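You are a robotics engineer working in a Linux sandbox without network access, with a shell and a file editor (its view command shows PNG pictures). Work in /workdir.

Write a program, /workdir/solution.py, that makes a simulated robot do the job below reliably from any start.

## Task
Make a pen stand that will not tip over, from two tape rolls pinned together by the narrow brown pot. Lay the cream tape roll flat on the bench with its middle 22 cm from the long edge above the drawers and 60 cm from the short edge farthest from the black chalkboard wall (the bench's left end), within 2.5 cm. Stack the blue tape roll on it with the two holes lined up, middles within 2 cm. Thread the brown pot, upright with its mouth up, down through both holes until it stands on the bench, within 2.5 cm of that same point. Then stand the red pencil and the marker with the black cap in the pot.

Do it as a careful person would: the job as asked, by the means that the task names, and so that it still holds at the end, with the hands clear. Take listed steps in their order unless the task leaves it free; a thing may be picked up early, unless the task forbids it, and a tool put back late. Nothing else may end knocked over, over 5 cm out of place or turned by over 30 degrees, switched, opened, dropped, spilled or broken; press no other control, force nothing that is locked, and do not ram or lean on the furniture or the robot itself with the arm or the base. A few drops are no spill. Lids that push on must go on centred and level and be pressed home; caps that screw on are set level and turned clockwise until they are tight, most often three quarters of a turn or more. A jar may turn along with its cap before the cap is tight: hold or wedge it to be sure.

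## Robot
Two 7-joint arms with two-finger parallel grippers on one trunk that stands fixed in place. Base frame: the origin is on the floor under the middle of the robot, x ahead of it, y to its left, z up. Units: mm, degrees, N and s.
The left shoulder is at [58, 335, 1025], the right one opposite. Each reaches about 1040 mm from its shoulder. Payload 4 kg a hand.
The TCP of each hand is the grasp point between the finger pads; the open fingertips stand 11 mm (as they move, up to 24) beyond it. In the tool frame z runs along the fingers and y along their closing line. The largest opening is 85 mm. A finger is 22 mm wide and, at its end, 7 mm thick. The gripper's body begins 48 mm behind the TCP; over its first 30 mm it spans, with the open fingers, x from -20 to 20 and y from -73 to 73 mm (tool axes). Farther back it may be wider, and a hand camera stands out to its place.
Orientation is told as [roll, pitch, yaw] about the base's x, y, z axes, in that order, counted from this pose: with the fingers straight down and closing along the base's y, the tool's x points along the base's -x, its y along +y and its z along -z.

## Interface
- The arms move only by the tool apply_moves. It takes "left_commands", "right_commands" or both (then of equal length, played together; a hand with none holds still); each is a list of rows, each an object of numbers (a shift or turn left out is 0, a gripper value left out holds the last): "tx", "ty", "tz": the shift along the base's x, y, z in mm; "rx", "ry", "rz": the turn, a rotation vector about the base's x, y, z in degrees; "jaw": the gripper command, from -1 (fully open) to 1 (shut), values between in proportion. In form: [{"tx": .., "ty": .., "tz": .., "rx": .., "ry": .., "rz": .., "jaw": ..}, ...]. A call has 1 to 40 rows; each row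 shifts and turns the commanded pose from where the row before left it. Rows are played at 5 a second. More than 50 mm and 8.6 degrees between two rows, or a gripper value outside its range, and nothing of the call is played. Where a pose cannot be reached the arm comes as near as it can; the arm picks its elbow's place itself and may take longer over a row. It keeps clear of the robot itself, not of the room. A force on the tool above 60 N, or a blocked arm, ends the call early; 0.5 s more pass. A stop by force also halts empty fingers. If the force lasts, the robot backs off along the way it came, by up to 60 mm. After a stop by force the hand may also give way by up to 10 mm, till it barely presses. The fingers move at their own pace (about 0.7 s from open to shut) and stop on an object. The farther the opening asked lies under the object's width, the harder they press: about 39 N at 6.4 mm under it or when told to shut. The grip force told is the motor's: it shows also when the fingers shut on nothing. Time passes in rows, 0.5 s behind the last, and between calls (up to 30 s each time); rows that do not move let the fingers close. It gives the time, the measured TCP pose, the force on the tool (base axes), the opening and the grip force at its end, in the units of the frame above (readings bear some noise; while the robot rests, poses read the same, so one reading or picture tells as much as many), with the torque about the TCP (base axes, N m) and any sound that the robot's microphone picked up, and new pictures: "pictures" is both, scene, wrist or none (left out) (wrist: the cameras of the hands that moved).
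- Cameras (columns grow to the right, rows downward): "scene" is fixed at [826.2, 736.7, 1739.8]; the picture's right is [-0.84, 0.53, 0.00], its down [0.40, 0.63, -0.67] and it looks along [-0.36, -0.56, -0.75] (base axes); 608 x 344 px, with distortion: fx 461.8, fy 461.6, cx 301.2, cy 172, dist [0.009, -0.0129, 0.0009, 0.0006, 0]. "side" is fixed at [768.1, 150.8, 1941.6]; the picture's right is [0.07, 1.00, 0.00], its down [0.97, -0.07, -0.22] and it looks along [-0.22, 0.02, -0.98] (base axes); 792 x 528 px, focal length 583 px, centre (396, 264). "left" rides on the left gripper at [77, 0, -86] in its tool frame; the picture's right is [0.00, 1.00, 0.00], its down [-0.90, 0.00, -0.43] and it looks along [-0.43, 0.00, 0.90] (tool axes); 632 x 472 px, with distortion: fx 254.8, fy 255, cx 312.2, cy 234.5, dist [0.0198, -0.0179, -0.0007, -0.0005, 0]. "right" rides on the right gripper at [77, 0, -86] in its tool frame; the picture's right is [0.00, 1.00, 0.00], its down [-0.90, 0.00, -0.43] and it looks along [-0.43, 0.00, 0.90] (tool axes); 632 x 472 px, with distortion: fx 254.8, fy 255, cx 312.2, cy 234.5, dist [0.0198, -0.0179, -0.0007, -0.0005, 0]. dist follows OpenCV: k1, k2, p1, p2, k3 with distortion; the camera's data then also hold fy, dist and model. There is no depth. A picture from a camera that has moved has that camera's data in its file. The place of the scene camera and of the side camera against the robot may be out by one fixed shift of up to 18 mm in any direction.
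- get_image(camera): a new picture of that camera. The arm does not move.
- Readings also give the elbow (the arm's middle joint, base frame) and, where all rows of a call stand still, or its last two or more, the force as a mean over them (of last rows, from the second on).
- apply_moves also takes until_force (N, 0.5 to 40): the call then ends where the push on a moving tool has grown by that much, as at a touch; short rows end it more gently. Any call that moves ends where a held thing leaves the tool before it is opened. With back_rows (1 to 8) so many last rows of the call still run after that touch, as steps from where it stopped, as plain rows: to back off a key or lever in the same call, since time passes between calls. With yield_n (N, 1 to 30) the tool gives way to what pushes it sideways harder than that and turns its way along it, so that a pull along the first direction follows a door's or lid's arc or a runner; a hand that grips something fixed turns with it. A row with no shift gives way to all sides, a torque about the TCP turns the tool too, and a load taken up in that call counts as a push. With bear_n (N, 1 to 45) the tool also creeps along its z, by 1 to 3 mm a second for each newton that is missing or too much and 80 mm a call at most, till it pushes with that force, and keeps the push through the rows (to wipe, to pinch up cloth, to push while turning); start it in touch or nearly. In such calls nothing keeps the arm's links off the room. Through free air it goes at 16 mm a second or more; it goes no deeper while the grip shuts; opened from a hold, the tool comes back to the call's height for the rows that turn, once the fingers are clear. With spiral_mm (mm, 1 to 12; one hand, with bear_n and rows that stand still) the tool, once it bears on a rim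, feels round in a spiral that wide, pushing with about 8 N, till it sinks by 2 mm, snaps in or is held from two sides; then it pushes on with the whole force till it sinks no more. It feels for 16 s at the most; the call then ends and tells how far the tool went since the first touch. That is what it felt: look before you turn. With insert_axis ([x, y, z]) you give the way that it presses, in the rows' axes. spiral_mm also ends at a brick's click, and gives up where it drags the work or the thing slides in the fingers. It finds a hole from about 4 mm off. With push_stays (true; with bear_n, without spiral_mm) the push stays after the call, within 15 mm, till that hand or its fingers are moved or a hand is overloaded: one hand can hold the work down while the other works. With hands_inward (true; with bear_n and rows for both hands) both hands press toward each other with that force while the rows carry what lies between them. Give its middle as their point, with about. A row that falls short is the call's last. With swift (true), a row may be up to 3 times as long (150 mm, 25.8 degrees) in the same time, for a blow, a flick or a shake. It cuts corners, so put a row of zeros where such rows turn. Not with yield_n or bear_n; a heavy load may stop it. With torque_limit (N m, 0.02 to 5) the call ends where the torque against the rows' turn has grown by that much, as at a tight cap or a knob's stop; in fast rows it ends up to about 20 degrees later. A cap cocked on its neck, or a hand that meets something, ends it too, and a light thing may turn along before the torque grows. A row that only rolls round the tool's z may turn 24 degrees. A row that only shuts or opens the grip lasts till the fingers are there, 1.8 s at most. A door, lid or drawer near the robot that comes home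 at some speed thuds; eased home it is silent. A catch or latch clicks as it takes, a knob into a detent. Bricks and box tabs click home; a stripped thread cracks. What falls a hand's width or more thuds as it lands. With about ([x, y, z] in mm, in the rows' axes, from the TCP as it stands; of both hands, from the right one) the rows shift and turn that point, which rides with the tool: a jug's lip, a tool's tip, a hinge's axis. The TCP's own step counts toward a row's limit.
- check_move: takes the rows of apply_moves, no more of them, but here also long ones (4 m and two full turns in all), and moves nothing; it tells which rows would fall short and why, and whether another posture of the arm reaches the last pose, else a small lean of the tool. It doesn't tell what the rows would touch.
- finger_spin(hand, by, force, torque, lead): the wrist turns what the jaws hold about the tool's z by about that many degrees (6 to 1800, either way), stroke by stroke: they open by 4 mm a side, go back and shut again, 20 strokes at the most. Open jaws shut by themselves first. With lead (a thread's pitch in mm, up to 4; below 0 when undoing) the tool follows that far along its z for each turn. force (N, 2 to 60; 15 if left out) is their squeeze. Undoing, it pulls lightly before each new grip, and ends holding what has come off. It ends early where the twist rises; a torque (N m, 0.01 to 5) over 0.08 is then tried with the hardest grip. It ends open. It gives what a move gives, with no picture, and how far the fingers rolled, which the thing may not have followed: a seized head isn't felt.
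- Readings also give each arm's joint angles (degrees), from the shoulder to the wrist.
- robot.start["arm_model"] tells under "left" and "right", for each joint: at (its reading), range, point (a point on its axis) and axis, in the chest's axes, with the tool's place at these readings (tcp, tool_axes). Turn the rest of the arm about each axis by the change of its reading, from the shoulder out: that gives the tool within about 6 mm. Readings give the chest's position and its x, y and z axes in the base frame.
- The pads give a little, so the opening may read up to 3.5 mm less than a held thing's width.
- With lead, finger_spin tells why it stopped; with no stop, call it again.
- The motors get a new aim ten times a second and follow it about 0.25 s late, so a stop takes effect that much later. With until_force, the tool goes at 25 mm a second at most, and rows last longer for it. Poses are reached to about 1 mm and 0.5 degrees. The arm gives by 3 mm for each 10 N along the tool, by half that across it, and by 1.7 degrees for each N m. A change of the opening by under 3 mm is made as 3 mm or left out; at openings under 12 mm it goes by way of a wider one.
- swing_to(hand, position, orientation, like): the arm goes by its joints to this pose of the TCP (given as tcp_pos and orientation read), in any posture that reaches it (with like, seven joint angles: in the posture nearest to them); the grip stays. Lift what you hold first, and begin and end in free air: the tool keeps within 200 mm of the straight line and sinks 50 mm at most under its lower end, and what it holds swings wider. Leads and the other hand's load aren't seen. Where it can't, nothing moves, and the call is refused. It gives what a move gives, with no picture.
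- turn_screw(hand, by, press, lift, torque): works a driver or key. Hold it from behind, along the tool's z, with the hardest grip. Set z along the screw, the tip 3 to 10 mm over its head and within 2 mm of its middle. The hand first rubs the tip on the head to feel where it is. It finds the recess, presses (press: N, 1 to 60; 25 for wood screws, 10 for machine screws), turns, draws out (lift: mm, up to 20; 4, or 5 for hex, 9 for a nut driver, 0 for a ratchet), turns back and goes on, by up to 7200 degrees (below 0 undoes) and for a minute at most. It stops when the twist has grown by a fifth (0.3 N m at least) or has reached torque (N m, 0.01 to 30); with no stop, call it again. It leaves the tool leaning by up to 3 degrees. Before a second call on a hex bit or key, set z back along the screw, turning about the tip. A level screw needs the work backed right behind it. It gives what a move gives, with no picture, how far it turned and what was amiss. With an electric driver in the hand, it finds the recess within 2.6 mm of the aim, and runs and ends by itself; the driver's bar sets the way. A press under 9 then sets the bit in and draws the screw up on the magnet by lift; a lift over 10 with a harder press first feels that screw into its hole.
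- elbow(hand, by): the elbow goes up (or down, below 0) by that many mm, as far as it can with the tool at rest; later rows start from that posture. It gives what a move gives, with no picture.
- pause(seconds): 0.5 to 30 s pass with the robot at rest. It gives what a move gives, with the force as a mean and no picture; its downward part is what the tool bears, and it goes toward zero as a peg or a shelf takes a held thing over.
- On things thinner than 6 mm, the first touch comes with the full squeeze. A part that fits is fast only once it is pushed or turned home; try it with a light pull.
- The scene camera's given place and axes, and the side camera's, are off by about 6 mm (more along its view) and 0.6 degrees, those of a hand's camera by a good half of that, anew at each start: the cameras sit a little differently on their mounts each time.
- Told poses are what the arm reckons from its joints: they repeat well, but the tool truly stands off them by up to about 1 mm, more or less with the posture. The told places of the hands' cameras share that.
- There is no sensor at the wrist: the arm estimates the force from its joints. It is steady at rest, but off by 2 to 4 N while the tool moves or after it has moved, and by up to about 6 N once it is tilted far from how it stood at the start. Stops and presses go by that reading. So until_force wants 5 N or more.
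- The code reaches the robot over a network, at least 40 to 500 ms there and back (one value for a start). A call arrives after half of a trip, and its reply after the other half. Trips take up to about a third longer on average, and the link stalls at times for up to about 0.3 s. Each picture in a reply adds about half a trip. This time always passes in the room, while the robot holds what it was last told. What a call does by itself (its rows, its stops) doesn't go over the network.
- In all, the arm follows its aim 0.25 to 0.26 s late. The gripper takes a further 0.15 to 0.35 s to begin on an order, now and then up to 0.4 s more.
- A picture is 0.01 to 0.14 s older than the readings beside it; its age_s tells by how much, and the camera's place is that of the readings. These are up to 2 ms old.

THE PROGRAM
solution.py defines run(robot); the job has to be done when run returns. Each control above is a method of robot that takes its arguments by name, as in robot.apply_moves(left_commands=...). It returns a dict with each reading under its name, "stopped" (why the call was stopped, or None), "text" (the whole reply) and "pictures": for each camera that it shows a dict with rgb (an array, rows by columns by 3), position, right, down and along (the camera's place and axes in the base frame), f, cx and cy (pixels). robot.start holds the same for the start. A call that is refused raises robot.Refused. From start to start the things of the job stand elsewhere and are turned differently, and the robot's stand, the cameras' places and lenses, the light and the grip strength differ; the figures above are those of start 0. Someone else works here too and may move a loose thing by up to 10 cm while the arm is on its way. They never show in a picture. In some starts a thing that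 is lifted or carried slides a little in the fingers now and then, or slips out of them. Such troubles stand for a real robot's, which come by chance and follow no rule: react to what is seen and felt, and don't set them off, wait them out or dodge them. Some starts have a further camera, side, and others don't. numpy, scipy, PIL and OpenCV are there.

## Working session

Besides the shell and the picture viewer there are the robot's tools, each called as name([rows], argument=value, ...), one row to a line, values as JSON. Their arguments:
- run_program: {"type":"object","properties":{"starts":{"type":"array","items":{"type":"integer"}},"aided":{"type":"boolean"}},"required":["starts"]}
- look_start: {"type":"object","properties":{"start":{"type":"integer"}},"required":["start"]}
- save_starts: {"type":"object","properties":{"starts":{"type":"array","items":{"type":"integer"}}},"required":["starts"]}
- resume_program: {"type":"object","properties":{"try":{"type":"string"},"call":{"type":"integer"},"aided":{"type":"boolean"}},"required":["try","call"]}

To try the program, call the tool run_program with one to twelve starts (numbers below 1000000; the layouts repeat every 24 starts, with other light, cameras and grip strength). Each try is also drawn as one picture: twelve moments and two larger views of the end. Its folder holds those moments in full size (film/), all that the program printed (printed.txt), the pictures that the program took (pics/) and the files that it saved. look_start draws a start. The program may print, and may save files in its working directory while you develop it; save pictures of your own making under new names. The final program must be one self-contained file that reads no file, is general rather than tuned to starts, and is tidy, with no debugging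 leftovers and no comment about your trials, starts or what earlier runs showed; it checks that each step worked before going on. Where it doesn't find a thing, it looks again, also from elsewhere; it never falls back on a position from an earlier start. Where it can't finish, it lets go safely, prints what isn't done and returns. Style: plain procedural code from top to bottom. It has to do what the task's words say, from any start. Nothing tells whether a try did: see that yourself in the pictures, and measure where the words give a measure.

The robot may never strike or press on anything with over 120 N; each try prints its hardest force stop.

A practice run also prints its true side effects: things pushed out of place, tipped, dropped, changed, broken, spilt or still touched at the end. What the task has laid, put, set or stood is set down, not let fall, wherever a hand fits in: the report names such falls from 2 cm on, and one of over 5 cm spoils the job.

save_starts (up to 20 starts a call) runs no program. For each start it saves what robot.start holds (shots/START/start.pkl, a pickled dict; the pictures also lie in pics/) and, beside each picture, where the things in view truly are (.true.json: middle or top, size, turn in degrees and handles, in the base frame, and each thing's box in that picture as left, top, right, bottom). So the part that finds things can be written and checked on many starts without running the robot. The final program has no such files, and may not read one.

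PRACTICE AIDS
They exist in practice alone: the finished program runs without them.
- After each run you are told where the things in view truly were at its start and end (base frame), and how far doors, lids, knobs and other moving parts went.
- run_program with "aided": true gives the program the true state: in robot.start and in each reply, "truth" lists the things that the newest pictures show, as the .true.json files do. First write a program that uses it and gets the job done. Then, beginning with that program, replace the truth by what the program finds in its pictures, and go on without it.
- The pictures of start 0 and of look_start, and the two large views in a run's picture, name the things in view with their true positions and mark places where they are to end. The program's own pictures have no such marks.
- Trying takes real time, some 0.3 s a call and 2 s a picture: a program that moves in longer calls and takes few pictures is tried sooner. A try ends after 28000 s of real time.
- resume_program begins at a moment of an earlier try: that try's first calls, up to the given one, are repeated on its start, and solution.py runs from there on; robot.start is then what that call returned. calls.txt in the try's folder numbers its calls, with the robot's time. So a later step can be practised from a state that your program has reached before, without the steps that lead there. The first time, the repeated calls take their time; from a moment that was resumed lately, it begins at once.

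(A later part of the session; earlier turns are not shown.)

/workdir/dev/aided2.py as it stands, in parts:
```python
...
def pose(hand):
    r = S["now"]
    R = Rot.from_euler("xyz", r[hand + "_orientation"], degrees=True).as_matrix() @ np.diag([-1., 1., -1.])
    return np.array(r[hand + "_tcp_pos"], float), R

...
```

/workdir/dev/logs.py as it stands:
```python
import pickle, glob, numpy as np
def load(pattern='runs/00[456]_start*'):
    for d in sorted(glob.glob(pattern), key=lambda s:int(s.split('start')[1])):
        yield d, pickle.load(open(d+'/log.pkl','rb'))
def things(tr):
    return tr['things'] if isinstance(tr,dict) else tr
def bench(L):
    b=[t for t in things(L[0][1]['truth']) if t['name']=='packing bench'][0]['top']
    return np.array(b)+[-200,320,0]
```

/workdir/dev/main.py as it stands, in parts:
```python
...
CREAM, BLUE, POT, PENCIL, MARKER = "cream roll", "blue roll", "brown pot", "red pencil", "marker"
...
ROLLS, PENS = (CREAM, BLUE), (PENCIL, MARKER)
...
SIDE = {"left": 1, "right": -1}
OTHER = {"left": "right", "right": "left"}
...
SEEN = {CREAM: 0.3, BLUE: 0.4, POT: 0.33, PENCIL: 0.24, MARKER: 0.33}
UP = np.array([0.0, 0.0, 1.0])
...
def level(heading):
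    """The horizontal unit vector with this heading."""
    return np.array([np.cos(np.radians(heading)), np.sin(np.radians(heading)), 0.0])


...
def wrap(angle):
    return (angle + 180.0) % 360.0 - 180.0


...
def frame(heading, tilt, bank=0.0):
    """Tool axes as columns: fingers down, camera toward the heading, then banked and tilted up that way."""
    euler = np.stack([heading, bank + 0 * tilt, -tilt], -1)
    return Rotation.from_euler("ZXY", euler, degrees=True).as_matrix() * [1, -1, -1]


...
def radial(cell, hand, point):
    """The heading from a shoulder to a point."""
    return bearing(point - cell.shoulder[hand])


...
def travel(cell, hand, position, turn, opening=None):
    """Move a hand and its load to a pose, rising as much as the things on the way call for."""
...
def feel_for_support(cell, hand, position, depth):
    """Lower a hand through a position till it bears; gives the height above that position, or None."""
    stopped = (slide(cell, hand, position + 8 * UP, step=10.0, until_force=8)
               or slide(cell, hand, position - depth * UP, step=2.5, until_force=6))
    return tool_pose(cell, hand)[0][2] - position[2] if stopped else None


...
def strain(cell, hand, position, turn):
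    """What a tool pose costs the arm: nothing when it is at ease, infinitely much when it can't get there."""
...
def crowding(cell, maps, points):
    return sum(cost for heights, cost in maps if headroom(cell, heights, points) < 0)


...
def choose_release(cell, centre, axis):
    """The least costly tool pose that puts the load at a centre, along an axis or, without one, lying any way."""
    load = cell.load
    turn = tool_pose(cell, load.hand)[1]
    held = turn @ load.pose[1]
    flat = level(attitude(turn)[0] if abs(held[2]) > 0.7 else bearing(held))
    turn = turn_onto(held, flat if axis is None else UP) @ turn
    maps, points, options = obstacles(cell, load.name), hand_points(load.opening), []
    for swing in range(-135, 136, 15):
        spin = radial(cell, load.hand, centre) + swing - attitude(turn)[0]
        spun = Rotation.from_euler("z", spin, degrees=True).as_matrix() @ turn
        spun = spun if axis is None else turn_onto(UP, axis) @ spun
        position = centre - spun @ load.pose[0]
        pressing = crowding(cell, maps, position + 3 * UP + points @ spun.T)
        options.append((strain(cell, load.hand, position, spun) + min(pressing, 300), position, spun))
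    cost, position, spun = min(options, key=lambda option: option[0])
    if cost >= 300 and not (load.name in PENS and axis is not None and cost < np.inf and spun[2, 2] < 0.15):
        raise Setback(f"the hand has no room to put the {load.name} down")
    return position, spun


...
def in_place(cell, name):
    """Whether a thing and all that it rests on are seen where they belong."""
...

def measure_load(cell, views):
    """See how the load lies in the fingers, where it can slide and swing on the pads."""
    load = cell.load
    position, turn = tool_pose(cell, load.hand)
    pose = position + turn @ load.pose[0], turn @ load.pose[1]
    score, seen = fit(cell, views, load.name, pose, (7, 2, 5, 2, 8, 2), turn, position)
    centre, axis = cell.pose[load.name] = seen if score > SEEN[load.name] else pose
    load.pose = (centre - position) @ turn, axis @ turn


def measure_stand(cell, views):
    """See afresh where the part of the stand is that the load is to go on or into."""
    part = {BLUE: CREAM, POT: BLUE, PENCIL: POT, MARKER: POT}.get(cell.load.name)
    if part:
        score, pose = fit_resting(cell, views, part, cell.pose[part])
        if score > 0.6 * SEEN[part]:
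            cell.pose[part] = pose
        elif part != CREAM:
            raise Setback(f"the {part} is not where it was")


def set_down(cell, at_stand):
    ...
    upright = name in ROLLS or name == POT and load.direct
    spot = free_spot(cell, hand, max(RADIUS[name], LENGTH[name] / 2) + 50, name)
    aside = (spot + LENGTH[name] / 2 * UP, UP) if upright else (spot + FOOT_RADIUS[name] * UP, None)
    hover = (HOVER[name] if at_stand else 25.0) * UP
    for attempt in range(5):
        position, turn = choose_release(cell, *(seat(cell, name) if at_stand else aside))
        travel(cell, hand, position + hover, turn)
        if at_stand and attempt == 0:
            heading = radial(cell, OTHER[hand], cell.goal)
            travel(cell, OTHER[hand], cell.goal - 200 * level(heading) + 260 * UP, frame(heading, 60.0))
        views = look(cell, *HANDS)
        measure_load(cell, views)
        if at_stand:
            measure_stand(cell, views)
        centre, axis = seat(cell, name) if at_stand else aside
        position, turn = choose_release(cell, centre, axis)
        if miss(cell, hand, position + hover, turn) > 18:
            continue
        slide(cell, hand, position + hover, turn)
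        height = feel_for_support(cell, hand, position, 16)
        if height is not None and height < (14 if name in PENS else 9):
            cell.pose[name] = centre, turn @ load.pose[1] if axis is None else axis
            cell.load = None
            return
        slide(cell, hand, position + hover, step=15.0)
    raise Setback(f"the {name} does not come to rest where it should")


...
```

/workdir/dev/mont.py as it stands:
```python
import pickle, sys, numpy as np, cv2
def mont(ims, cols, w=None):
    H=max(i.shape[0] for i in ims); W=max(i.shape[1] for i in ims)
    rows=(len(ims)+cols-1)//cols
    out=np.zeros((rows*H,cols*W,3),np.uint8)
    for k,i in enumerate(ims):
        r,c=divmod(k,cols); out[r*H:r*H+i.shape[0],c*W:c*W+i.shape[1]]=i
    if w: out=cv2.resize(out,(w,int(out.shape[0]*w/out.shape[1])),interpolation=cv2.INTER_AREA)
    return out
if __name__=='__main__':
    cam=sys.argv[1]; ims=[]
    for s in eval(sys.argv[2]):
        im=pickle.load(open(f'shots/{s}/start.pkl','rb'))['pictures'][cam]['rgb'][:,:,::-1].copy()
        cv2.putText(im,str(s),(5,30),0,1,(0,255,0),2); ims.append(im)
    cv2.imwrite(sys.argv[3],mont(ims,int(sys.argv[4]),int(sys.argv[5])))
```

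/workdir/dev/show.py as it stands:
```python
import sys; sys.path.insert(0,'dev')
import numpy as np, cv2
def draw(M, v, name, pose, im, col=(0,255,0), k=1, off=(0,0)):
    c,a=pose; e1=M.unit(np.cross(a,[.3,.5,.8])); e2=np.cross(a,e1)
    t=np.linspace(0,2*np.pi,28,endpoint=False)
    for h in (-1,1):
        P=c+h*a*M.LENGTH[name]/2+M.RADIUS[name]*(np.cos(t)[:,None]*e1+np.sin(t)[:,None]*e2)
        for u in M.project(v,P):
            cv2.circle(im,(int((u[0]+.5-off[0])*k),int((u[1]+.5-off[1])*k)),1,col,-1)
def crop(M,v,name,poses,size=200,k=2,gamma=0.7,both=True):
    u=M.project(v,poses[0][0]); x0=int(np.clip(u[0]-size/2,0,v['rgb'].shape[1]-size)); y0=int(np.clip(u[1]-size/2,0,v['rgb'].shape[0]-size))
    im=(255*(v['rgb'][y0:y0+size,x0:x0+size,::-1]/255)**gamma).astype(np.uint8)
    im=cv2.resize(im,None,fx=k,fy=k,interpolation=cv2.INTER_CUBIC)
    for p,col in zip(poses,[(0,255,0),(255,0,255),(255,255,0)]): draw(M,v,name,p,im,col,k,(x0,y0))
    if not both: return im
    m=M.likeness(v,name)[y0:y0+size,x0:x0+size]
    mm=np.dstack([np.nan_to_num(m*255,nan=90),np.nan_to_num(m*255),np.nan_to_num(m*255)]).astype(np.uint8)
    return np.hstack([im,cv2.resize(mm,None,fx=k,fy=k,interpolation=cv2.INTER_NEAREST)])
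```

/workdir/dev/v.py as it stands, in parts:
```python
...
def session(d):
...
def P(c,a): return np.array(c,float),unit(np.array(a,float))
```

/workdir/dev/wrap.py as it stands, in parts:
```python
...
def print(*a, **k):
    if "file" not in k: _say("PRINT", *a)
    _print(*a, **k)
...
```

```bash
cd /workdir; cut -c1-170 runs/012_start7/dbg.txt | grep -v "locate" | sed -n 14,80p; echo; cut -c1-170 runs/012_start16/dbg.txt | grep -v "locate" | sed -n 3,60p
```

```text
50     measure_load blue roll 0.94 [665.3 1.9 905.0] [-0.06 -0.03 1.00] moved [1.1 -0.5 -1.7] 4.1 err [-0.7 0.9 2.0] truetilt 5
50     measure_stand cream roll 0.26 [663.3 -2.4 862.7] [0.00 0.00 1.00] moved [-0.5 -5.3 0.0] 0.0 err [2.3 -5.4 0.7] truetilt 0
53     touch 2.6 [29 16 1] [16 48 -17 63 13 55 -3]
59 GRASP brown pot left [778.5 48.3 935.2] [-22 30 0] direct True cost 2
61     keep_aim brown pot 0.74 [779.2 46.8 900.2] [0.00 0.00 1.00] moved [-2.1 -0.4 0.0] 0.0 err [0.2 -0.2 0.2] truetilt 0
63     keep_aim brown pot 0.03 [764.5 46.0 900.2] [0.00 0.00 1.00] moved [-14.7 -0.9 0.0] 0.0 err [-43.5 54.0 0.2] truetilt 0
65 PRINT Setback: the brown pot has moved
68 GRASP brown pot right [808.0 -8.6 935.2] [24 40 0] direct True cost 8
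70     keep_aim brown pot 0.72 [808.5 -7.8 900.2] [0.00 0.00 1.00] moved [-2.3 -0.3 0.0] 0.0 err [0.5 0.2 0.2] truetilt 0
72     keep_aim brown pot 0.70 [808.1 -7.7 900.2] [0.00 0.00 1.00] moved [-0.4 0.1 0.0] 0.0 err [0.1 0.3 0.2] truetilt 0
75     keep_aim brown pot 0.64 [809.3 -5.8 900.2] [0.00 0.00 1.00] moved [1.1 1.9 0.0] 0.0 err [1.3 2.2 0.2] truetilt 0
80     measure_load brown pot 0.70 [665.6 -1.4 966.8] [0.03 -0.04 1.00] moved [1.1 2.4 -1.0] 2.7 err [0.6 1.6 -2.2] truetilt 1
80     measure_stand blue roll 0.77 [663.8 -2.0 887.7] [0.00 0.00 1.00] moved [-1.3 1.1 0.0] 0.0 err [0.8 1.0 0.7] truetilt 0
83     touch -1.0 [29 41 -3] [27 35 -3 95 22 10 -20]
89 GRASP red pencil left [495.2 13.4 874.8] [-72 -0 0] direct True cost 7
91     keep_aim red pencil 0.86 [474.2 70.4 854.2] [-0.31 0.95 0.00] moved [-2.0 -1.0 0.0] 0.0 err [-2.8 4.4 0.2] truetilt 0
93     keep_aim red pencil 0.86 [474.4 71.1 854.2] [-0.32 0.95 0.00] moved [0.2 0.6 0.0] 0.3 err [-2.6 5.1 0.2] truetilt 0
96     touch -1.3 [-71 0 -0] [30 40 -9 81 7 59 30]
98     keep_aim red pencil 0.63 [473.5 72.7 854.2] [-0.32 0.95 0.00] moved [-1.0 2.0 0.0] 0.1 err [-3.5 6.7 0.2] truetilt 0
103     measure_load red pencil 0.81 [686.5 -8.3 1053.9] [0.01 -0.01 1.00] moved [6.9 -1.0 -4.1] 4.4 err [2.5 0.7 -8.1] truetilt 88
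103     measure_stand brown pot 0.54 [665.5 -6.2 900.2] [0.00 0.00 1.00] moved [0.1 1.6 0.0] 0.0 err [1.5 0.8 0.2] truetilt 0
106     touch -8.0 [-29 82 -5] [18 42 -14 119 0 -62 4]
112 GRASP marker right [534.3 -28.3 873.9] [90 -0 0] direct True cost 9
114     keep_aim marker 0.82 [533.9 -78.1 858.7] [0.01 1.00 0.00] moved [-0.2 3.2 0.0] 0.3 err [1.9 7.9 0.7] truetilt 90
116     keep_aim marker 0.78 [533.5 -79.1 858.7] [0.01 1.00 0.00] moved [-0.5 -0.3 0.0] 0.0 err [1.5 6.9 0.7] truetilt 90
119     touch -1.3 [90 0 -0] [19 46 -26 75 20 63 43]
121     keep_aim marker 0.58 [532.8 -75.5 858.7] [0.02 1.00 0.00] moved [-0.7 3.3 0.0] 0.7 err [0.8 10.5 0.7] truetilt 90
126     measure_load marker 0.56 [659.7 4.3 1039.0] [-0.01 0.00 1.00] moved [-0.6 -1.3 2.0] 1.0 err [-1.3 -0.7 8.0] truetilt 1
126     measure_stand brown pot 0.50 [666.2 -7.6 900.2] [0.00 0.00 1.00] moved [0.4 -0.1 0.0] 0.0 err [2.2 -0.6 0.2] truetilt 0
129     measure_load marker 0.54 [669.1 5.9 1036.9] [-0.03 0.03 1.00] moved [3.1 -0.9 -0.4] 2.3 err [1.1 -1.1 7.9] truetilt 1
129     measure_stand brown pot 0.33 [671.7 -11.5 900.2] [0.00 0.00 1.00] moved [5.5 -3.9 0.0] 0.0 err [7.7 -4.5 0.2] truetilt 0
132     measure_load marker 0.54 [676.5 -25.9 1037.7] [-0.05 0.02 1.00] moved [1.0 -1.5 0.8] 2.9 err [3.5 -2.9 7.7] truetilt 4
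132     measure_stand brown pot 0.46 [664.7 -7.9 900.2] [0.00 0.00 1.00] moved [-7.0 3.7 0.0] 0.0 err [0.7 -0.9 0.2] truetilt 0
135     measure_load marker 0.52 [659.4 5.5 1037.5] [-0.01 -0.02 1.00] moved [-0.6 0.1 0.3] 1.2 err [3.4 -2.5 8.5] truetilt 6
135     measure_stand brown pot 0.42 [667.4 -7.0 900.2] [0.00 0.00 1.00] moved [2.7 0.8 0.0] 0.0 err [3.4 -0.0 0.2] truetilt 0
138     measure_load marker 0.53 [670.6 7.8 1037.8] [-0.11 -0.03 0.99] moved [6.8 1.9 0.5] 6.4 err [8.6 -2.2 8.8] truetilt 6
138     measure_stand brown pot 0.26 [658.1 -7.2 900.2] [0.00 0.00 1.00] moved [-9.3 -0.2 0.0] 0.0 err [-5.9 -0.2 0.2] truetilt 0
141     measure_load marker 0.70 [567.1 -228.8 894.6] [0.96 0.26 -0.14] moved [-4.1 -1.0 11.3] 8.2 err [4.1 -0.8 1.6] truetilt 101
142     touch 11.3 [12 -11 2] [-7 60 -49 55 -144 -89 160]
144 PRINT Setback: the hand has no room to put the marker down
149 GRASP marker right [617.5 -209.7 873.9] [12 -0 0] direct True cost -14
151     keep_aim marker 0.71 [566.3 -218.9 858.7] [0.98 0.20 0.00] moved [0.7 1.4 0.0] 0.2 err [6.3 1.1 0.7] truetilt 90
153     keep_aim marker 0.77 [561.7 -219.4 858.7] [0.98 0.21 0.00] moved [-4.4 -0.5 0.0] 0.1 err [1.7 0.6 0.7] truetilt 90
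156     touch -1.5 [12 -0 0] [10 44 -3 74 2 62 -2]
158     keep_aim marker 0.62 [558.8 -220.2 858.7] [0.98 0.19 0.00] moved [-5.9 -1.4 0.0] 0.8 err [-1.2 -0.2 0.7] truetilt 90
163     measure_load marker 0.62 [661.6 4.2 1039.8] [-0.03 -0.00 1.00] moved [0.6 -1.4 2.7] 1.7 err [-0.4 -1.8 6.8] truetilt 0
163     measure_stand brown pot 0.49 [665.8 -7.4 900.2] [0.00 0.00 1.00] moved [0.4 0.1 0.0] 0.0 err [1.8 -0.4 0.2] truetilt 0
166     touch 2.6 [29 89 1] [32 50 4 122 0 -81 -4]
172 PRINT The pen stand is built and both pens stand in it.

12 goal [709.8 2.2 850.2] [180.0, 90.0] {'left': '[-2.8 -2.2 3.6]', 'right': '[3.4 0.4 -1.6]'}
16 GRASP cream roll left [731.1 253.8 879.7] [-11 10 0] direct True cost -15
18     keep_aim cream roll 0.71 [723.5 205.4 862.7] [0.00 0.00 1.00] moved [-1.1 -1.7 0.0] 0.0 err [1.5 -1.6 0.7] truetilt 0
20     keep_aim cream roll 0.66 [722.1 206.4 862.7] [0.00 0.00 1.00] moved [-1.4 1.0 0.0] 0.0 err [0.1 -0.6 0.7] truetilt 0
23     keep_aim cream roll 0.57 [722.7 206.6 862.7] [0.00 0.00 1.00] moved [0.5 0.2 0.0] 0.0 err [0.7 -0.4 0.7] truetilt 0
28     measure_load cream roll 0.70 [708.3 1.9 881.6] [0.03 0.03 1.00] moved [-1.0 0.0 -1.2] 2.5 err [-0.7 -1.1 -2.4] truetilt 1
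31     touch -2.0 [3 12 1] [29 56 7 49 1 66 -29]
38 GRASP blue roll right [707.2 -185.7 879.7] [-3 10 0] direct True cost -9
40     keep_aim blue roll 0.83 [712.2 -137.6 862.7] [0.00 0.00 1.00] moved [-0.2 1.3 0.0] 0.0 err [1.2 0.4 0.7] truetilt 0
42     keep_aim blue roll 0.84 [710.6 -138.7 862.7] [0.00 0.00 1.00] moved [-1.6 -1.1 0.0] 0.0 err [-0.4 -0.7 0.7] truetilt 0
45     keep_aim blue roll 0.83 [711.3 -137.4 862.7] [0.00 0.00 1.00] moved [0.7 1.3 0.0] 0.0 err [0.3 0.6 0.7] truetilt 0
50     measure_load blue roll 0.94 [713.7 2.6 907.5] [-0.01 -0.00 1.00] moved [1.3 -0.2 0.4] 0.5 err [1.7 0.6 0.5] truetilt 0
50     measure_stand cream roll 0.31 [712.4 6.2 862.7] [0.00 0.00 1.00] moved [-0.7 3.0 0.0] 0.0 err [1.4 3.2 0.7] truetilt 0
53     touch 0.5 [-3 10 -0] [27 57 3 41 3 74 -29]
59 GRASP brown pot right [840.0 -39.3 935.2] [21 40 0] direct True cost 5
61     keep_aim brown pot 0.70 [840.1 -37.8 900.2] [0.00 0.00 1.00] moved [-2.7 0.5 0.0] 0.0 err [-0.9 -0.8 0.2] truetilt 0
63     keep_aim brown pot 0.64 [842.7 -36.6 900.2] [0.00 0.00 1.00] moved [2.7 1.2 0.0] 0.0 err [1.7 0.4 0.2] truetilt 0
66     keep_aim brown pot 0.63 [842.2 -36.5 900.2] [0.00 0.00 1.00] moved [-0.6 0.1 0.0] 0.0 err [1.2 0.5 0.2] truetilt 0
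71     measure_load brown pot 0.63 [717.5 2.5 967.3] [-0.11 0.04 0.99] moved [5.0 -1.7 -0.7] 7.0 err [6.5 -0.5 -1.7] truetilt 1
71     measure_stand blue roll 0.80 [712.5 4.8 887.7] [0.00 0.00 1.00] moved [-0.3 1.2 0.0] 0.0 err [0.5 -0.2 0.7] truetilt 0
74     touch 0.5 [27 35 4] [20 42 -9 78 2 26 -0]
81 GRASP red pencil left [581.5 264.0 874.8] [97 -0 0] direct True cost -11
83     keep_aim red pencil 0.86 [586.8 200.6 854.2] [-0.12 0.99 0.00] moved [-1.9 -2.8 0.0] 0.1 err [-1.2 4.6 0.2] truetilt 0
85     keep_aim red pencil 0.86 [587.0 200.1 854.2] [-0.12 0.99 0.00] moved [0.3 -1.0 0.0] 0.1 err [-1.0 4.1 0.2] truetilt 0
88     touch -1.4 [97 0 0] [18 39 18 85 -13 58 -94]
90     keep_aim red pencil 0.82 [587.8 199.3 854.2] [-0.12 0.99 0.00] moved [0.9 -1.6 0.0] 0.1 err [-0.2 3.3 0.2] truetilt 0
95     measure_load red pencil 0.80 [719.2 7.3 1054.0] [0.08 -0.02 1.00] moved [2.0 0.2 -3.5] 1.1 err [2.2 0.3 2.0] truetilt 85
95     measure_stand brown pot 0.45 [703.2 9.5 900.2] [0.00 0.00 1.00] moved [-0.3 2.4 0.0] 0.0 err [2.2 0.5 0.2] truetilt 0
98     touch 2.0 [-26 85 -3] [25 44 -0 115 1 -64 -4]
105 GRASP marker right [583.8 -27.9 873.9] [90 -0 0] direct True cost 4
107     keep_aim marker 0.80 [582.2 -79.2 858.7] [0.01 1.00 0.00] moved [-1.6 1.7 0.0] 0.2 err [0.2 6.8 0.7] truetilt 90
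109     keep_aim marker 0.77 [582.1 -76.3 858.7] [0.01 1.00 0.00] moved [-0.0 3.2 0.0] 0.4 err [0.1 9.7 0.7] truetilt 90
112     touch -1.8 [90 0 -0] [21 50 -19 64 16 68 50]
114     keep_aim marker 0.58 [581.2 -76.0 858.7] [0.03 1.00 0.00] moved [-0.8 2.6 0.0] 0.9 err [-0.8 10.0 0.7] truetilt 90
119     measure_load marker 0.61 [690.0 5.7 1038.5] [-0.04 -0.01 1.00] moved [0.2 -1.3 0.8] 2.6 err [0.0 -1.3 7.5] truetilt 0
119     measure_stand brown pot 0.28 [697.2 12.5 900.2] [0.00 0.00 1.00] moved [-5.8 5.1 0.0] 0.0 err [-3.8 3.5 0.2] truetilt 0
122     measure_load marker 0.57 [690.0 19.3 1035.7] [0.05 -0.00 1.00] moved [0.8 1.9 -1.6] 3.0 err [-0.0 0.3 5.7] truetilt 3
122     measure_stand brown pot 0.39 [695.9 16.5 900.2] [0.00 0.00 1.00] moved [-1.3 4.0 0.0] 0.0 err [-5.1 7.5 0.2] truetilt 0
127     measure_load marker 0.69 [617.9 -231.2 885.3] [0.98 0.19 0.01] moved [-1.9 -2.5 1.6] 0.6 err [3.9 -1.2 1.3] truetilt 90
130     touch 1.3 [11 -0 -0] [-6 59 -45 56 -142 -78 160]
132 PRINT Setback: the right hand did not get where it should
138 GRASP marker right [673.9 -217.6 873.9] [11 -0 0] direct True cost -2
140     keep_aim marker 0.62 [623.8 -227.3 858.7] [0.98 0.18 -0.00] moved [2.0 0.3 0.0] 0.4 err [7.8 0.7 0.7] truetilt 90
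142     keep_aim marker 0.67 [621.7 -227.1 858.7] [0.98 0.18 -0.00] moved [-1.7 0.2 0.0] 0.3 err [5.7 0.9 0.7] truetilt 90
145     touch -1.8 [10 -0 0] [10 52 -2 58 1 71 -1]
147     keep_aim marker 0.60 [604.0 -230.1 858.7] [0.98 0.18 -0.00] moved [-18.8 -3.2 0.0] 0.0 err [-12.0 -2.1 0.7] truetilt 90
152     measure_load marker 0.59 [692.4 5.2 1036.4] [-0.05 0.00 1.00] moved [1.5 -1.1 -1.3] 2.7 err [0.4 -1.8 5.4] truetilt 0
152     measure_stand brown pot 0.40 [704.9 6.8 900.2] [0.00 0.00 1.00] moved [2.1 -0.9 0.0] 0.0 err [3.9 -2.2 0.2] truetilt 0
155     measure_load marker 0.58 [701.6 -5.6 1036.7] [-0.02 -0.00 1.00] moved [0.9 -0.5 -0.8] 1.1 err [1.6 -1.6 3.7] truetilt 2
155     measure_stand brown pot 0.37 [703.7 8.3 900.2] [0.00 0.00 1.00] moved [-1.2 1.5 0.0] 0.0 err [2.7 -0.7 0.2] truetilt 0
158     touch -0.2 [28 87 2] [30 49 3 117 0 -74 -4]
165 PRINT The pen stand is built and both pens stand in it.
```

```bash
cd /workdir; cut -c1-170 runs/012_start17/dbg.txt | grep -v "locate [bcm]" | sed -n 28,110p
```

```text
74     touch -2.7 [29 28 2] [22 38 -10 80 8 35 -5]
80 locate red pencil 0.40 [506.2 189.6 854.0] [-0.05 1.00 0.00] err [2.2 -1.4 -0.0] truetilt 0
80 GRASP red pencil left [503.4 250.5 874.6] [93 -0 0] direct True cost -10
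82     keep_aim red pencil 0.44 [506.2 183.4 854.0] [-0.03 1.00 0.00] moved [-0.1 -6.3 0.0] 0.8 err [2.2 -7.6 -0.0] truetilt 0
84     keep_aim red pencil 0.74 [506.3 161.6 854.0] [-0.04 1.00 0.00] moved [0.2 -23.0 0.0] 0.4 err [2.3 -29.4 -0.0] truetilt 0
87     touch -1.5 [92 -0 0] [20 31 12 100 -8 50 -96]
89     keep_aim red pencil 0.74 [505.2 183.4 854.0] [-0.04 1.00 0.00] moved [-0.5 5.7 0.0] 0.2 err [1.2 -7.6 -0.0] truetilt 0
93 PRINT Setback: the red pencil is not between the fingers
96 locate red pencil 0.47 [512.8 157.4 854.0] [0.49 0.87 0.00] err [0.8 -5.6 -0.0] truetilt 0
96 GRASP red pencil left [542.7 210.6 874.6] [61 -0 0] direct True cost -5
98     keep_aim red pencil 0.70 [509.6 156.1 854.0] [0.50 0.87 0.00] moved [-3.3 -1.3 0.0] 0.7 err [-2.4 -6.9 -0.0] truetilt 0
100     keep_aim red pencil 0.77 [509.1 156.0 854.0] [0.50 0.86 0.00] moved [-0.7 -0.6 0.0] 0.1 err [-2.9 -7.0 -0.0] truetilt 0
103     touch -1.5 [60 0 0] [17 35 5 91 -3 54 -71]
105     keep_aim red pencil 0.75 [507.6 153.6 854.0] [0.51 0.86 0.00] moved [-1.8 -2.9 0.0] 0.3 err [-4.4 -9.4 -0.0] truetilt 0
110     measure_load red pencil 0.81 [675.8 -5.3 1052.8] [0.07 -0.01 1.00] moved [3.5 -0.9 -5.2] 1.3 err [1.8 -0.3 -11.2] truetilt 86
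110     measure_stand brown pot 0.54 [657.8 -3.4 900.0] [0.00 0.00 1.00] moved [-0.8 1.5 0.0] 0.0 err [-0.2 -1.4 -0.0] truetilt 0
113     touch None [-29 85 -3] [30 44 3 122 2 -71 -6]
117     measure_load red pencil 0.82 [672.2 -2.5 1055.8] [0.08 -0.01 1.00] moved [0.4 0.7 -1.1] 0.6 err [2.2 0.5 -12.2] truetilt 85
117     measure_stand brown pot 0.56 [657.4 -3.6 900.0] [0.00 0.00 1.00] moved [-0.5 -0.2 0.0] 0.0 err [-0.6 -1.6 -0.0] truetilt 0
120     touch None [-29 85 -4] [29 44 3 122 2 -71 -6]
124     measure_load red pencil 0.82 [673.6 -2.9 1053.7] [0.05 -0.01 1.00] moved [2.4 0.8 -3.8] 2.1 err [4.6 1.1 -16.3] truetilt 86
124     measure_stand brown pot 0.51 [658.9 -2.7 900.0] [0.00 0.00 1.00] moved [1.5 0.9 0.0] 0.0 err [0.9 -0.7 -0.0] truetilt 0
127     touch None [-29 83 -6] [29 42 3 122 3 -67 -8]
131     measure_load red pencil 0.81 [672.9 -2.6 1058.9] [0.08 0.00 1.00] moved [0.6 0.3 0.7] 0.6 err [4.9 1.4 -15.1] truetilt 84
131     measure_stand brown pot 0.46 [659.2 -2.2 900.0] [0.00 0.00 1.00] moved [0.3 0.5 0.0] 0.0 err [1.2 -0.2 -0.0] truetilt 0
134     touch None [-28 82 -6] [29 42 2 121 2 -66 -9]
138     measure_load red pencil 0.81 [672.9 -2.2 1058.4] [0.10 -0.00 1.00] moved [0.1 -0.2 0.7] 0.2 err [4.9 0.8 -14.6] truetilt 84
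138     measure_stand brown pot 0.51 [659.0 -2.9 900.0] [0.00 0.00 1.00] moved [-0.2 -0.7 0.0] 0.0 err [1.0 -0.9 -0.0] truetilt 0
141     touch None [-28 83 -6] [29 42 2 121 2 -67 -8]
145     measure_load red pencil 0.80 [586.6 234.3 873.7] [0.97 -0.26 0.02] moved [10.8 1.5 -4.2] 1.4 err [-2.4 8.3 -8.3] truetilt 9
148     touch -4.7 [-11 -4 -3] [-1 51 -26 63 18 73 -11]
150 PRINT Setback: the red pencil does not come to rest where it should
154 locate red pencil 0.69 [574.0 223.0 854.0] [0.98 -0.22 -0.00] err [-4.0 -1.0 -0.0] truetilt 0
154 GRASP red pencil left [633.6 209.8 874.6] [-12 -0 -0] direct True cost -9
156     keep_aim red pencil 0.85 [572.9 223.3 854.0] [0.98 -0.20 -0.00] moved [-1.2 0.3 0.0] 0.9 err [-5.1 -0.7 -0.0] truetilt 0
158     keep_aim red pencil 0.86 [572.4 223.3 854.0] [0.98 -0.21 -0.00] moved [-0.7 0.1 0.0] 0.3 err [-5.6 -0.7 -0.0] truetilt 0
161     touch -1.3 [-12 0 0] [-1 49 -27 69 22 67 -14]
163     keep_aim red pencil 0.80 [571.1 223.5 854.0] [0.98 -0.21 -0.00] moved [-1.8 0.3 0.0] 0.3 err [-6.9 -0.5 -0.0] truetilt 0
168     measure_load red pencil 0.81 [674.6 -4.3 1051.7] [0.08 -0.01 1.00] moved [3.0 -0.6 -6.1] 1.3 err [1.6 -0.3 -11.3] truetilt 85
168     measure_stand brown pot 0.50 [659.2 -3.1 900.0] [0.00 0.00 1.00] moved [0.4 0.9 0.0] 0.0 err [1.2 -1.1 -0.0] truetilt 0
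171     touch -11.0 [-29 85 -3] [38 44 14 122 3 -71 -14]
178 locate red pencil 0.73 [676.6 -0.8 930.7] [0.19 0.09 0.98] err [-1.4 -3.8 -7.3] truetilt 83
178 GRASP marker right [533.4 -30.2 873.7] [90 -0 0] direct True cost 12
180     keep_aim marker 0.83 [532.6 -80.0 858.5] [0.01 1.00 0.00] moved [-0.4 3.3 0.0] 0.3 err [0.6 6.0 0.5] truetilt 90
182     keep_aim marker 0.79 [532.2 -77.3 858.5] [0.01 1.00 0.00] moved [-0.4 3.3 0.0] 0.1 err [0.2 8.7 0.5] truetilt 90
185     touch -1.5 [89 -0 0] [20 46 -24 75 19 63 43]
187     keep_aim marker 0.57 [530.5 -76.6 858.5] [0.04 1.00 0.00] moved [-1.6 3.0 0.0] 1.4 err [-1.5 9.4 0.5] truetilt 90
192     measure_load marker 0.56 [654.2 5.1 1036.6] [-0.01 0.01 1.00] moved [1.0 -0.8 0.3] 1.2 err [0.2 -1.9 6.6] truetilt 0
192     measure_stand brown pot 0.28 [661.6 -4.7 900.0] [0.00 0.00 1.00] moved [2.9 0.7 0.0] 0.0 err [3.6 -2.7 -0.0] truetilt 0
195     measure_load marker 0.53 [658.9 5.5 1035.6] [-0.07 0.00 1.00] moved [1.4 -1.5 -2.0] 3.5 err [1.9 -3.5 3.6] truetilt 1
195     measure_stand brown pot 0.42 [659.2 -3.0 900.0] [0.00 0.00 1.00] moved [-2.4 1.7 0.0] 0.0 err [1.2 -1.0 -0.0] truetilt 0
198     measure_load marker 0.56 [673.9 10.9 1043.8] [-0.30 -0.03 0.95] moved [17.7 2.6 6.1] 17.4 err [17.9 -1.1 10.8] truetilt 5
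198     measure_stand brown pot 0.27 [648.3 7.8 900.0] [0.00 0.00 1.00] moved [-11.0 10.8 0.0] 0.0 err [-9.7 9.8 -0.0] truetilt 0
201     measure_load marker 0.45 [646.5 2.6 1034.5] [0.39 0.11 0.91] moved [-13.8 -5.6 -1.7] 19.0 err [6.5 -0.4 0.5] truetilt 26
201     measure_stand brown pot 0.26 [651.4 -0.5 900.0] [0.00 0.00 1.00] moved [3.2 -8.3 0.0] 0.0 err [-6.6 1.5 -0.0] truetilt 0
204     measure_load marker 0.55 [640.8 3.0 1039.4] [0.00 -0.00 1.00] moved [-4.4 -2.2 3.3] 0.2 err [0.8 -2.0 6.4] truetilt 3
204     measure_stand brown pot 0.37 [660.5 -3.3 900.0] [0.00 0.00 1.00] moved [9.1 -2.8 0.0] 0.0 err [2.5 -1.3 -0.0] truetilt 0
207     touch 1.7 [30 89 2] [51 54 31 124 -1 -81 -27]
214 locate red pencil 0.74 [676.4 -0.7 929.6] [0.19 0.10 0.98] err [-1.6 -3.7 -8.4] truetilt 83
214 PRINT The pen stand is built and both pens stand in it.
```

```bash
cd /workdir; cat > dev/t10.py <<'EOF'
from v import *
L,cell,view=session('runs/012_start17')
ims=[]
for k,pot,mk in ((191,P([661.6,-4.7,900],UP),P([654.2,5.1,1036.6],UP)),(197,P([648.3,7.8,900],UP),P([673.9,10.9,1043.8],[-.3,-.03,.95]))):
    a,b=view(k),view(k+1); print(a['camera'],b['camera'])
    tp=P([658,-2,900],UP)
    ims.append(np.hstack([crop(M,a,POT,[pot,tp],236,2,.8),crop(M,b,POT,[pot,tp],236,2,.8)]))
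    ims.append(np.hstack([crop(M,a,MARKER,[mk],236,2,.8),crop(M,b,MARKER,[mk],236,2,.8)]))
cv2.imwrite('dev/m1.png',np.vstack(ims))
for k in range(88,95): r=L[k][1]; print(k,L[k][0][-40:],r.get('stopped'),r.get('left_gripper_width'),r.get('left_tcp_pos'),r.get('text','')[-150:] if r.get('stopped') else '')
EOF
python dev/t10.py
```

```text
left right
left right
88 run/do_step/pick_up/rise/follow/play None 31.6 [503.0, 238.3, 875.3] 
89 run/do_step/pick_up/keep_aim/look None None None 
90 run/do_step/pick_up/set_jaws/play None 6.8 [502.9, 238.4, 875.6] 
91 run/do_step/set_down/travel/follow/play stopped in row 8 (left hand): the held thing left the tool; the commanded pose is now the measured one 0.0 [538.7, 185.3, 932.4] 0, 0.0, 0.0], [0.0, 1.0, 0.0], [0.0, 0.0, 1.0]]
stopped in row 8 (left hand): the held thing left the tool; the commanded pose is now the measured one
92 run/do_step/let_go/set_jaws/play None 32.0 [538.8, 184.9, 932.1] 
93 run/do_step/let_go/rise/follow/play None 32.0 [538.5, 185.4, 1002.0] 
94 ok_from/go_to_lookout/travel/follow/play None 85.2 [488.3, 335.7, 1190.4] 
```

View /workdir/dev/m1.png

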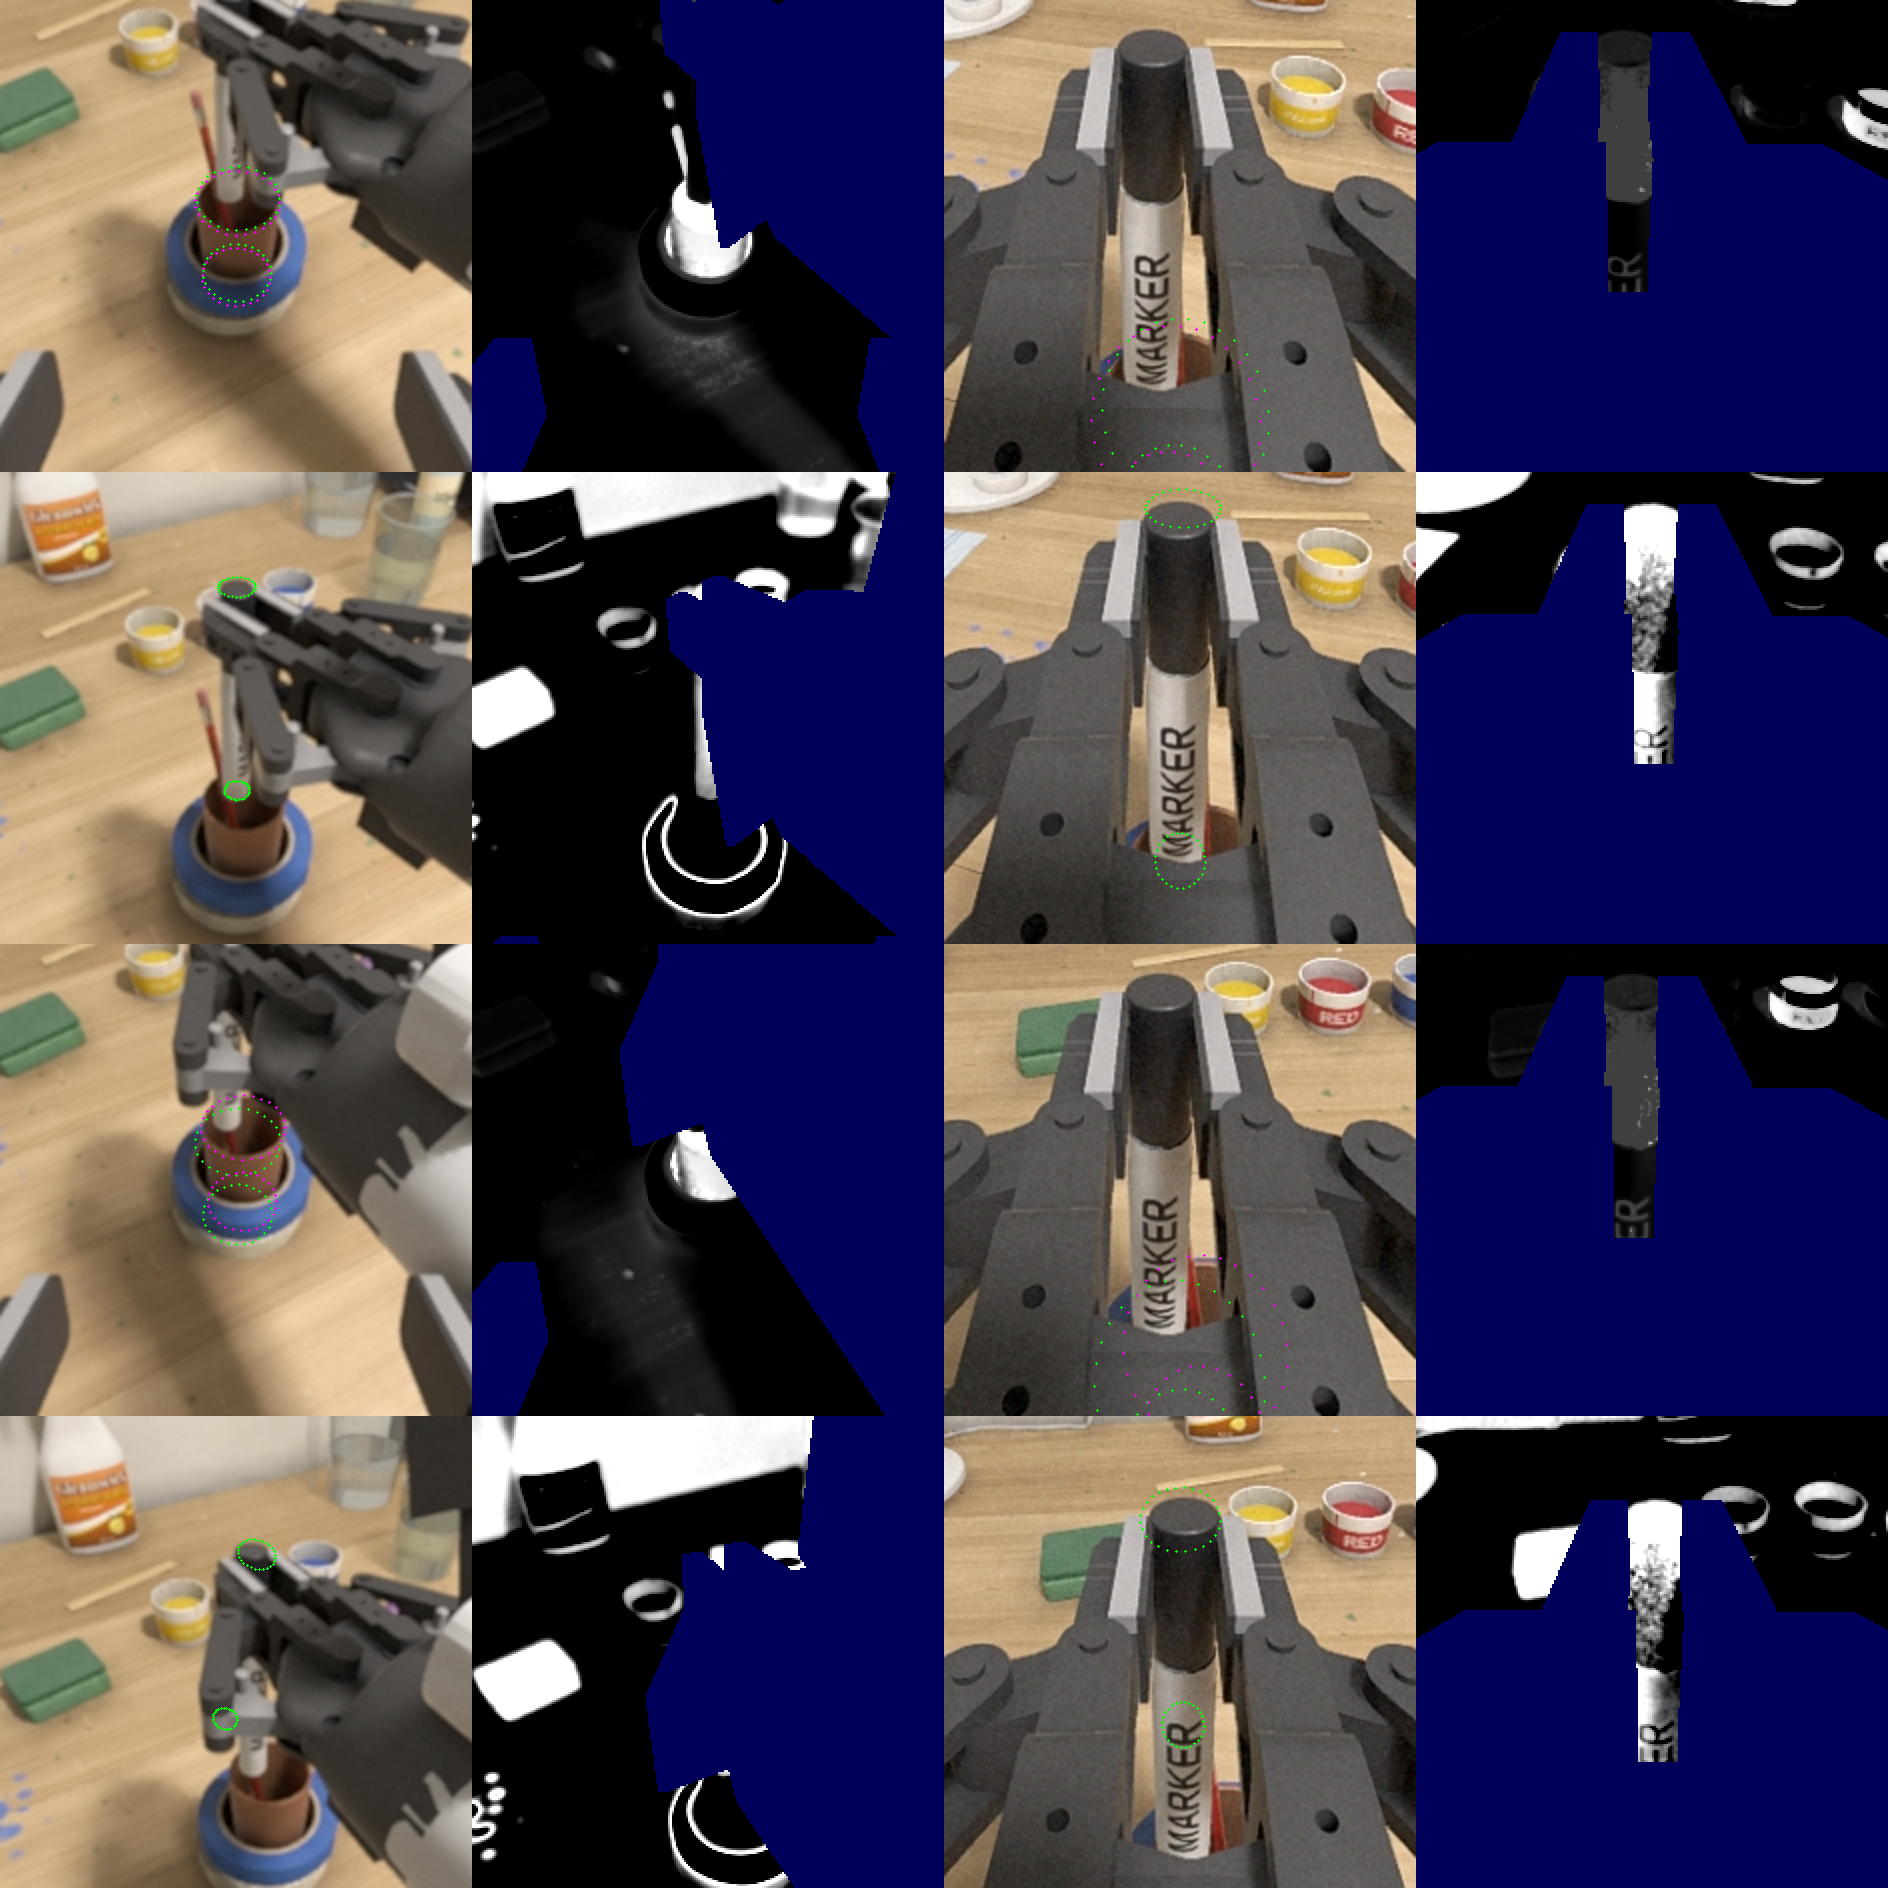

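```bash
cd /workdir; python - <<'EOF'
s=open('dev/main.py').read()
def rep(a,b):
    global s
    assert s.count(a)==1,(s.count(a),a)
    s=s.replace(a,b)
rep('''            heading = radial(cell, OTHER[hand], cell.goal)
            travel(cell, OTHER[hand], cell.goal - 200 * level(heading) + 260 * UP, frame(heading, 60.0))
''','''            watch_stand(cell, OTHER[hand])
''')
rep('''def measure_load(cell, views):
''','''def watch_stand(cell, hand):
    """Bring the free hand to where its camera sees the stand and the other hand's load from the side."""
    heading = radial(cell, hand, cell.goal) - 40 * SIDE[hand]
    travel(cell, hand, cell.goal - 190 * level(heading) + 170 * UP, frame(heading, 65.0))


def measure_load(cell, views):
''')
rep('''        if score > 0.6 * SEEN[part]:
            cell.pose[part] = pose
        elif part != CREAM:
''','''        if score > 1.2 * SEEN[part]:
            shift = pose[0] - cell.pose[part][0]
            for name in [part] + [pen for pen in PENS if in_place(cell, pen)]:
                cell.pose[name] = cell.pose[name][0] + shift, cell.pose[name][1]
        elif score < 0.5 * SEEN[part] and part != CREAM:
''')
rep('''        pressing = crowding(cell, maps, position + 3 * UP + points @ spun.T)
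        options.append((strain(cell, load.hand, position, spun) + min(pressing, 300), position, spun))
''','''        pressing = min(crowding(cell, maps, position + 3 * UP + points @ spun.T), 300)
        options.append((strain(cell, load.hand, position, spun) + pressing + 0.08 * abs(wrap(spin)), position, spun))
''')
rep("height = feel_for_support(cell, hand, position, 16)","height = feel_for_support(cell, hand, position, 26 if name == PENCIL else 16)")
open('dev/main.py','w').write(s)
EOF
cat dev/main.py dev/wrap.py > solution.py
```

```text
(no output)
```

run_program(starts=[16,17,19], aided=true)

```text
start 16: the program ran to its end; ended at 261 s after 125 calls; force stops 0; side effects: none; picture: runs/013_start16/film.png
truly, at the start (base frame, mm): masking tape middle [722.0, 207.0, 862.0], turned 3.0 degrees; packing bench top [912.0, -320.0, 850.0], turned -90.0 degrees; masking tape middle [711.0, -138.0, 862.0], turned -106.0 degrees; brush pot middle [841.0, -37.0, 900.0], turned -46.0 degrees; pencil middle [588.0, 196.0, 854.0], turned 97.0 degrees; brush pot top [841.0, -37.0, 854.0], turned -46.0 degrees; marker middle [582.0, -86.0, 858.0], turned -90.0 degrees; marker cap middle [582.0, -32.0, 858.0], turned -90.0 degrees
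truly, at the end (base frame, mm): masking tape middle [713.0, 3.0, 862.0], turned -2.0 degrees; packing bench top [912.0, -320.0, 850.0], turned -90.0 degrees; masking tape middle [715.0, 3.0, 887.0], turned -106.0 degrees; brush pot middle [713.0, 6.0, 900.0], turned -40.0 degrees; pencil middle [731.0, 16.0, 939.0], turned 35.0 degrees; brush pot top [713.0, 6.0, 854.0], turned -40.0 degrees; marker middle [719.0, 1.0, 918.0], turned 11.0 degrees
truly, parts that move: middle bench drawer slides from 0 (shut) to 360 (open) mm: 0 at the start, 0 to 0 on the way, 0 at the end; left bench drawer slides from 0 (shut) to 360 (open) mm: 0 at the start, 0 to 0 on the way, 0 at the end; desk fan speed dial turns from 0 (shut) to 120 (open) degrees: 0 at the start, 0 to 0 on the way, 0 at the end
The pen stand is built and both pens stand in it.

start 17: the program ran to its end; ended at 296 s after 171 calls; force stops 0; side effects: none; picture: runs/013_start17/film.png
truly, at the start (base frame, mm): masking tape middle [704.0, 71.0, 862.0], turned 75.0 degrees; packing bench top [862.0, -320.0, 850.0], turned -90.0 degrees; masking tape middle [666.0, -215.0, 862.0], turned -76.0 degrees; brush pot middle [790.0, -122.0, 900.0], turned 61.0 degrees; pencil middle [504.0, 191.0, 854.0], turned -87.0 degrees; brush pot top [790.0, -122.0, 854.0], turned 61.0 degrees; marker middle [532.0, -86.0, 858.0], turned -90.0 degrees; marker cap middle [532.0, -32.0, 858.0], turned -90.0 degrees
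truly, at the end (base frame, mm): masking tape middle [663.0, 1.0, 862.0], turned 95.0 degrees; packing bench top [862.0, -320.0, 850.0], turned -90.0 degrees; masking tape middle [664.0, -1.0, 887.0], turned -53.0 degrees; brush pot middle [663.0, -2.0, 900.0], turned 74.0 degrees; pencil middle [684.0, 3.0, 939.0], turned -176.0 degrees; brush pot top [663.0, -2.0, 854.0], turned 74.0 degrees; marker middle [652.0, -7.0, 918.0], turned 29.0 degrees; marker cap middle [652.0, -7.0, 972.0], turned 29.0 degrees
truly, parts that move: middle bench drawer slides from 0 (shut) to 360 (open) mm: 0 at the start, 0 to 0 on the way, 0 at the end; left bench drawer slides from 0 (shut) to 360 (open) mm: 0 at the start, 0 to 0 on the way, 0 at the end; desk fan speed dial turns from 0 (shut) to 120 (open) degrees: 0 at the start, 0 to 0 on the way, 0 at the end
Setback: the cream roll has moved
Setback: the cream roll does not come to rest where it should
The pen stand is built and both pens stand in it.

start 19: the program ran to its end; ended at 281 s after 126 calls; force stops 0; side effects: none; picture: runs/013_start19/film.png
truly, at the start (base frame, mm): masking tape middle [811.0, 255.0, 862.0], turned 175.0 degrees; packing bench top [912.0, -270.0, 850.0], turned -90.0 degrees; masking tape middle [823.0, -166.0, 862.0], turned 106.0 degrees; brush pot middle [932.0, -13.0, 900.0], turned -84.0 degrees; pencil middle [506.0, -39.0, 854.0], turned -99.0 degrees; brush pot top [932.0, -13.0, 854.0], turned -84.0 degrees; marker middle [582.0, -36.0, 858.0], turned -90.0 degrees; marker cap middle [583.0, 18.0, 858.0], turned -90.0 degrees; middle bench drawer middle [699.0, -270.0, 730.0], slid to 0.0 (shut 0.0, open 360.0)
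truly, at the end (base frame, mm): masking tape middle [711.0, 54.0, 862.0], turned -180.0 degrees; packing bench top [912.0, -270.0, 850.0], turned -90.0 degrees; masking tape middle [713.0, 54.0, 887.0], turned 124.0 degrees; brush pot middle [713.0, 54.0, 900.0], turned -74.0 degrees; pencil middle [732.0, 52.0, 939.0], turned 3.0 degrees; brush pot top [713.0, 54.0, 854.0], turned -74.0 degrees; marker middle [701.0, 60.0, 918.0], turned -23.0 degrees; marker cap middle [701.0, 60.0, 972.0], turned -23.0 degrees
truly, parts that move: middle bench drawer slides from 0 (shut) to 360 (open) mm: 0 at the start, 0 to 0 on the way, 0 at the end; left bench drawer slides from 0 (shut) to 360 (open) mm: 0 at the start, 0 to 0 on the way, 0 at the end; desk fan speed dial turns from 0 (shut) to 120 (open) degrees: 0 at the start, 0 to 0 on the way, 0 at the end; desk fan vanes turns from 0 (shut) to 180 (open) degrees: 0 at the start, 0 to 0 on the way, 0 at the end; spray bottle trigger turns from 0 (shut) to 20 (open) degrees: -0 at the start, -0 to -0 on the way, -0 at the end
The pen stand is built and both pens stand in it.
```

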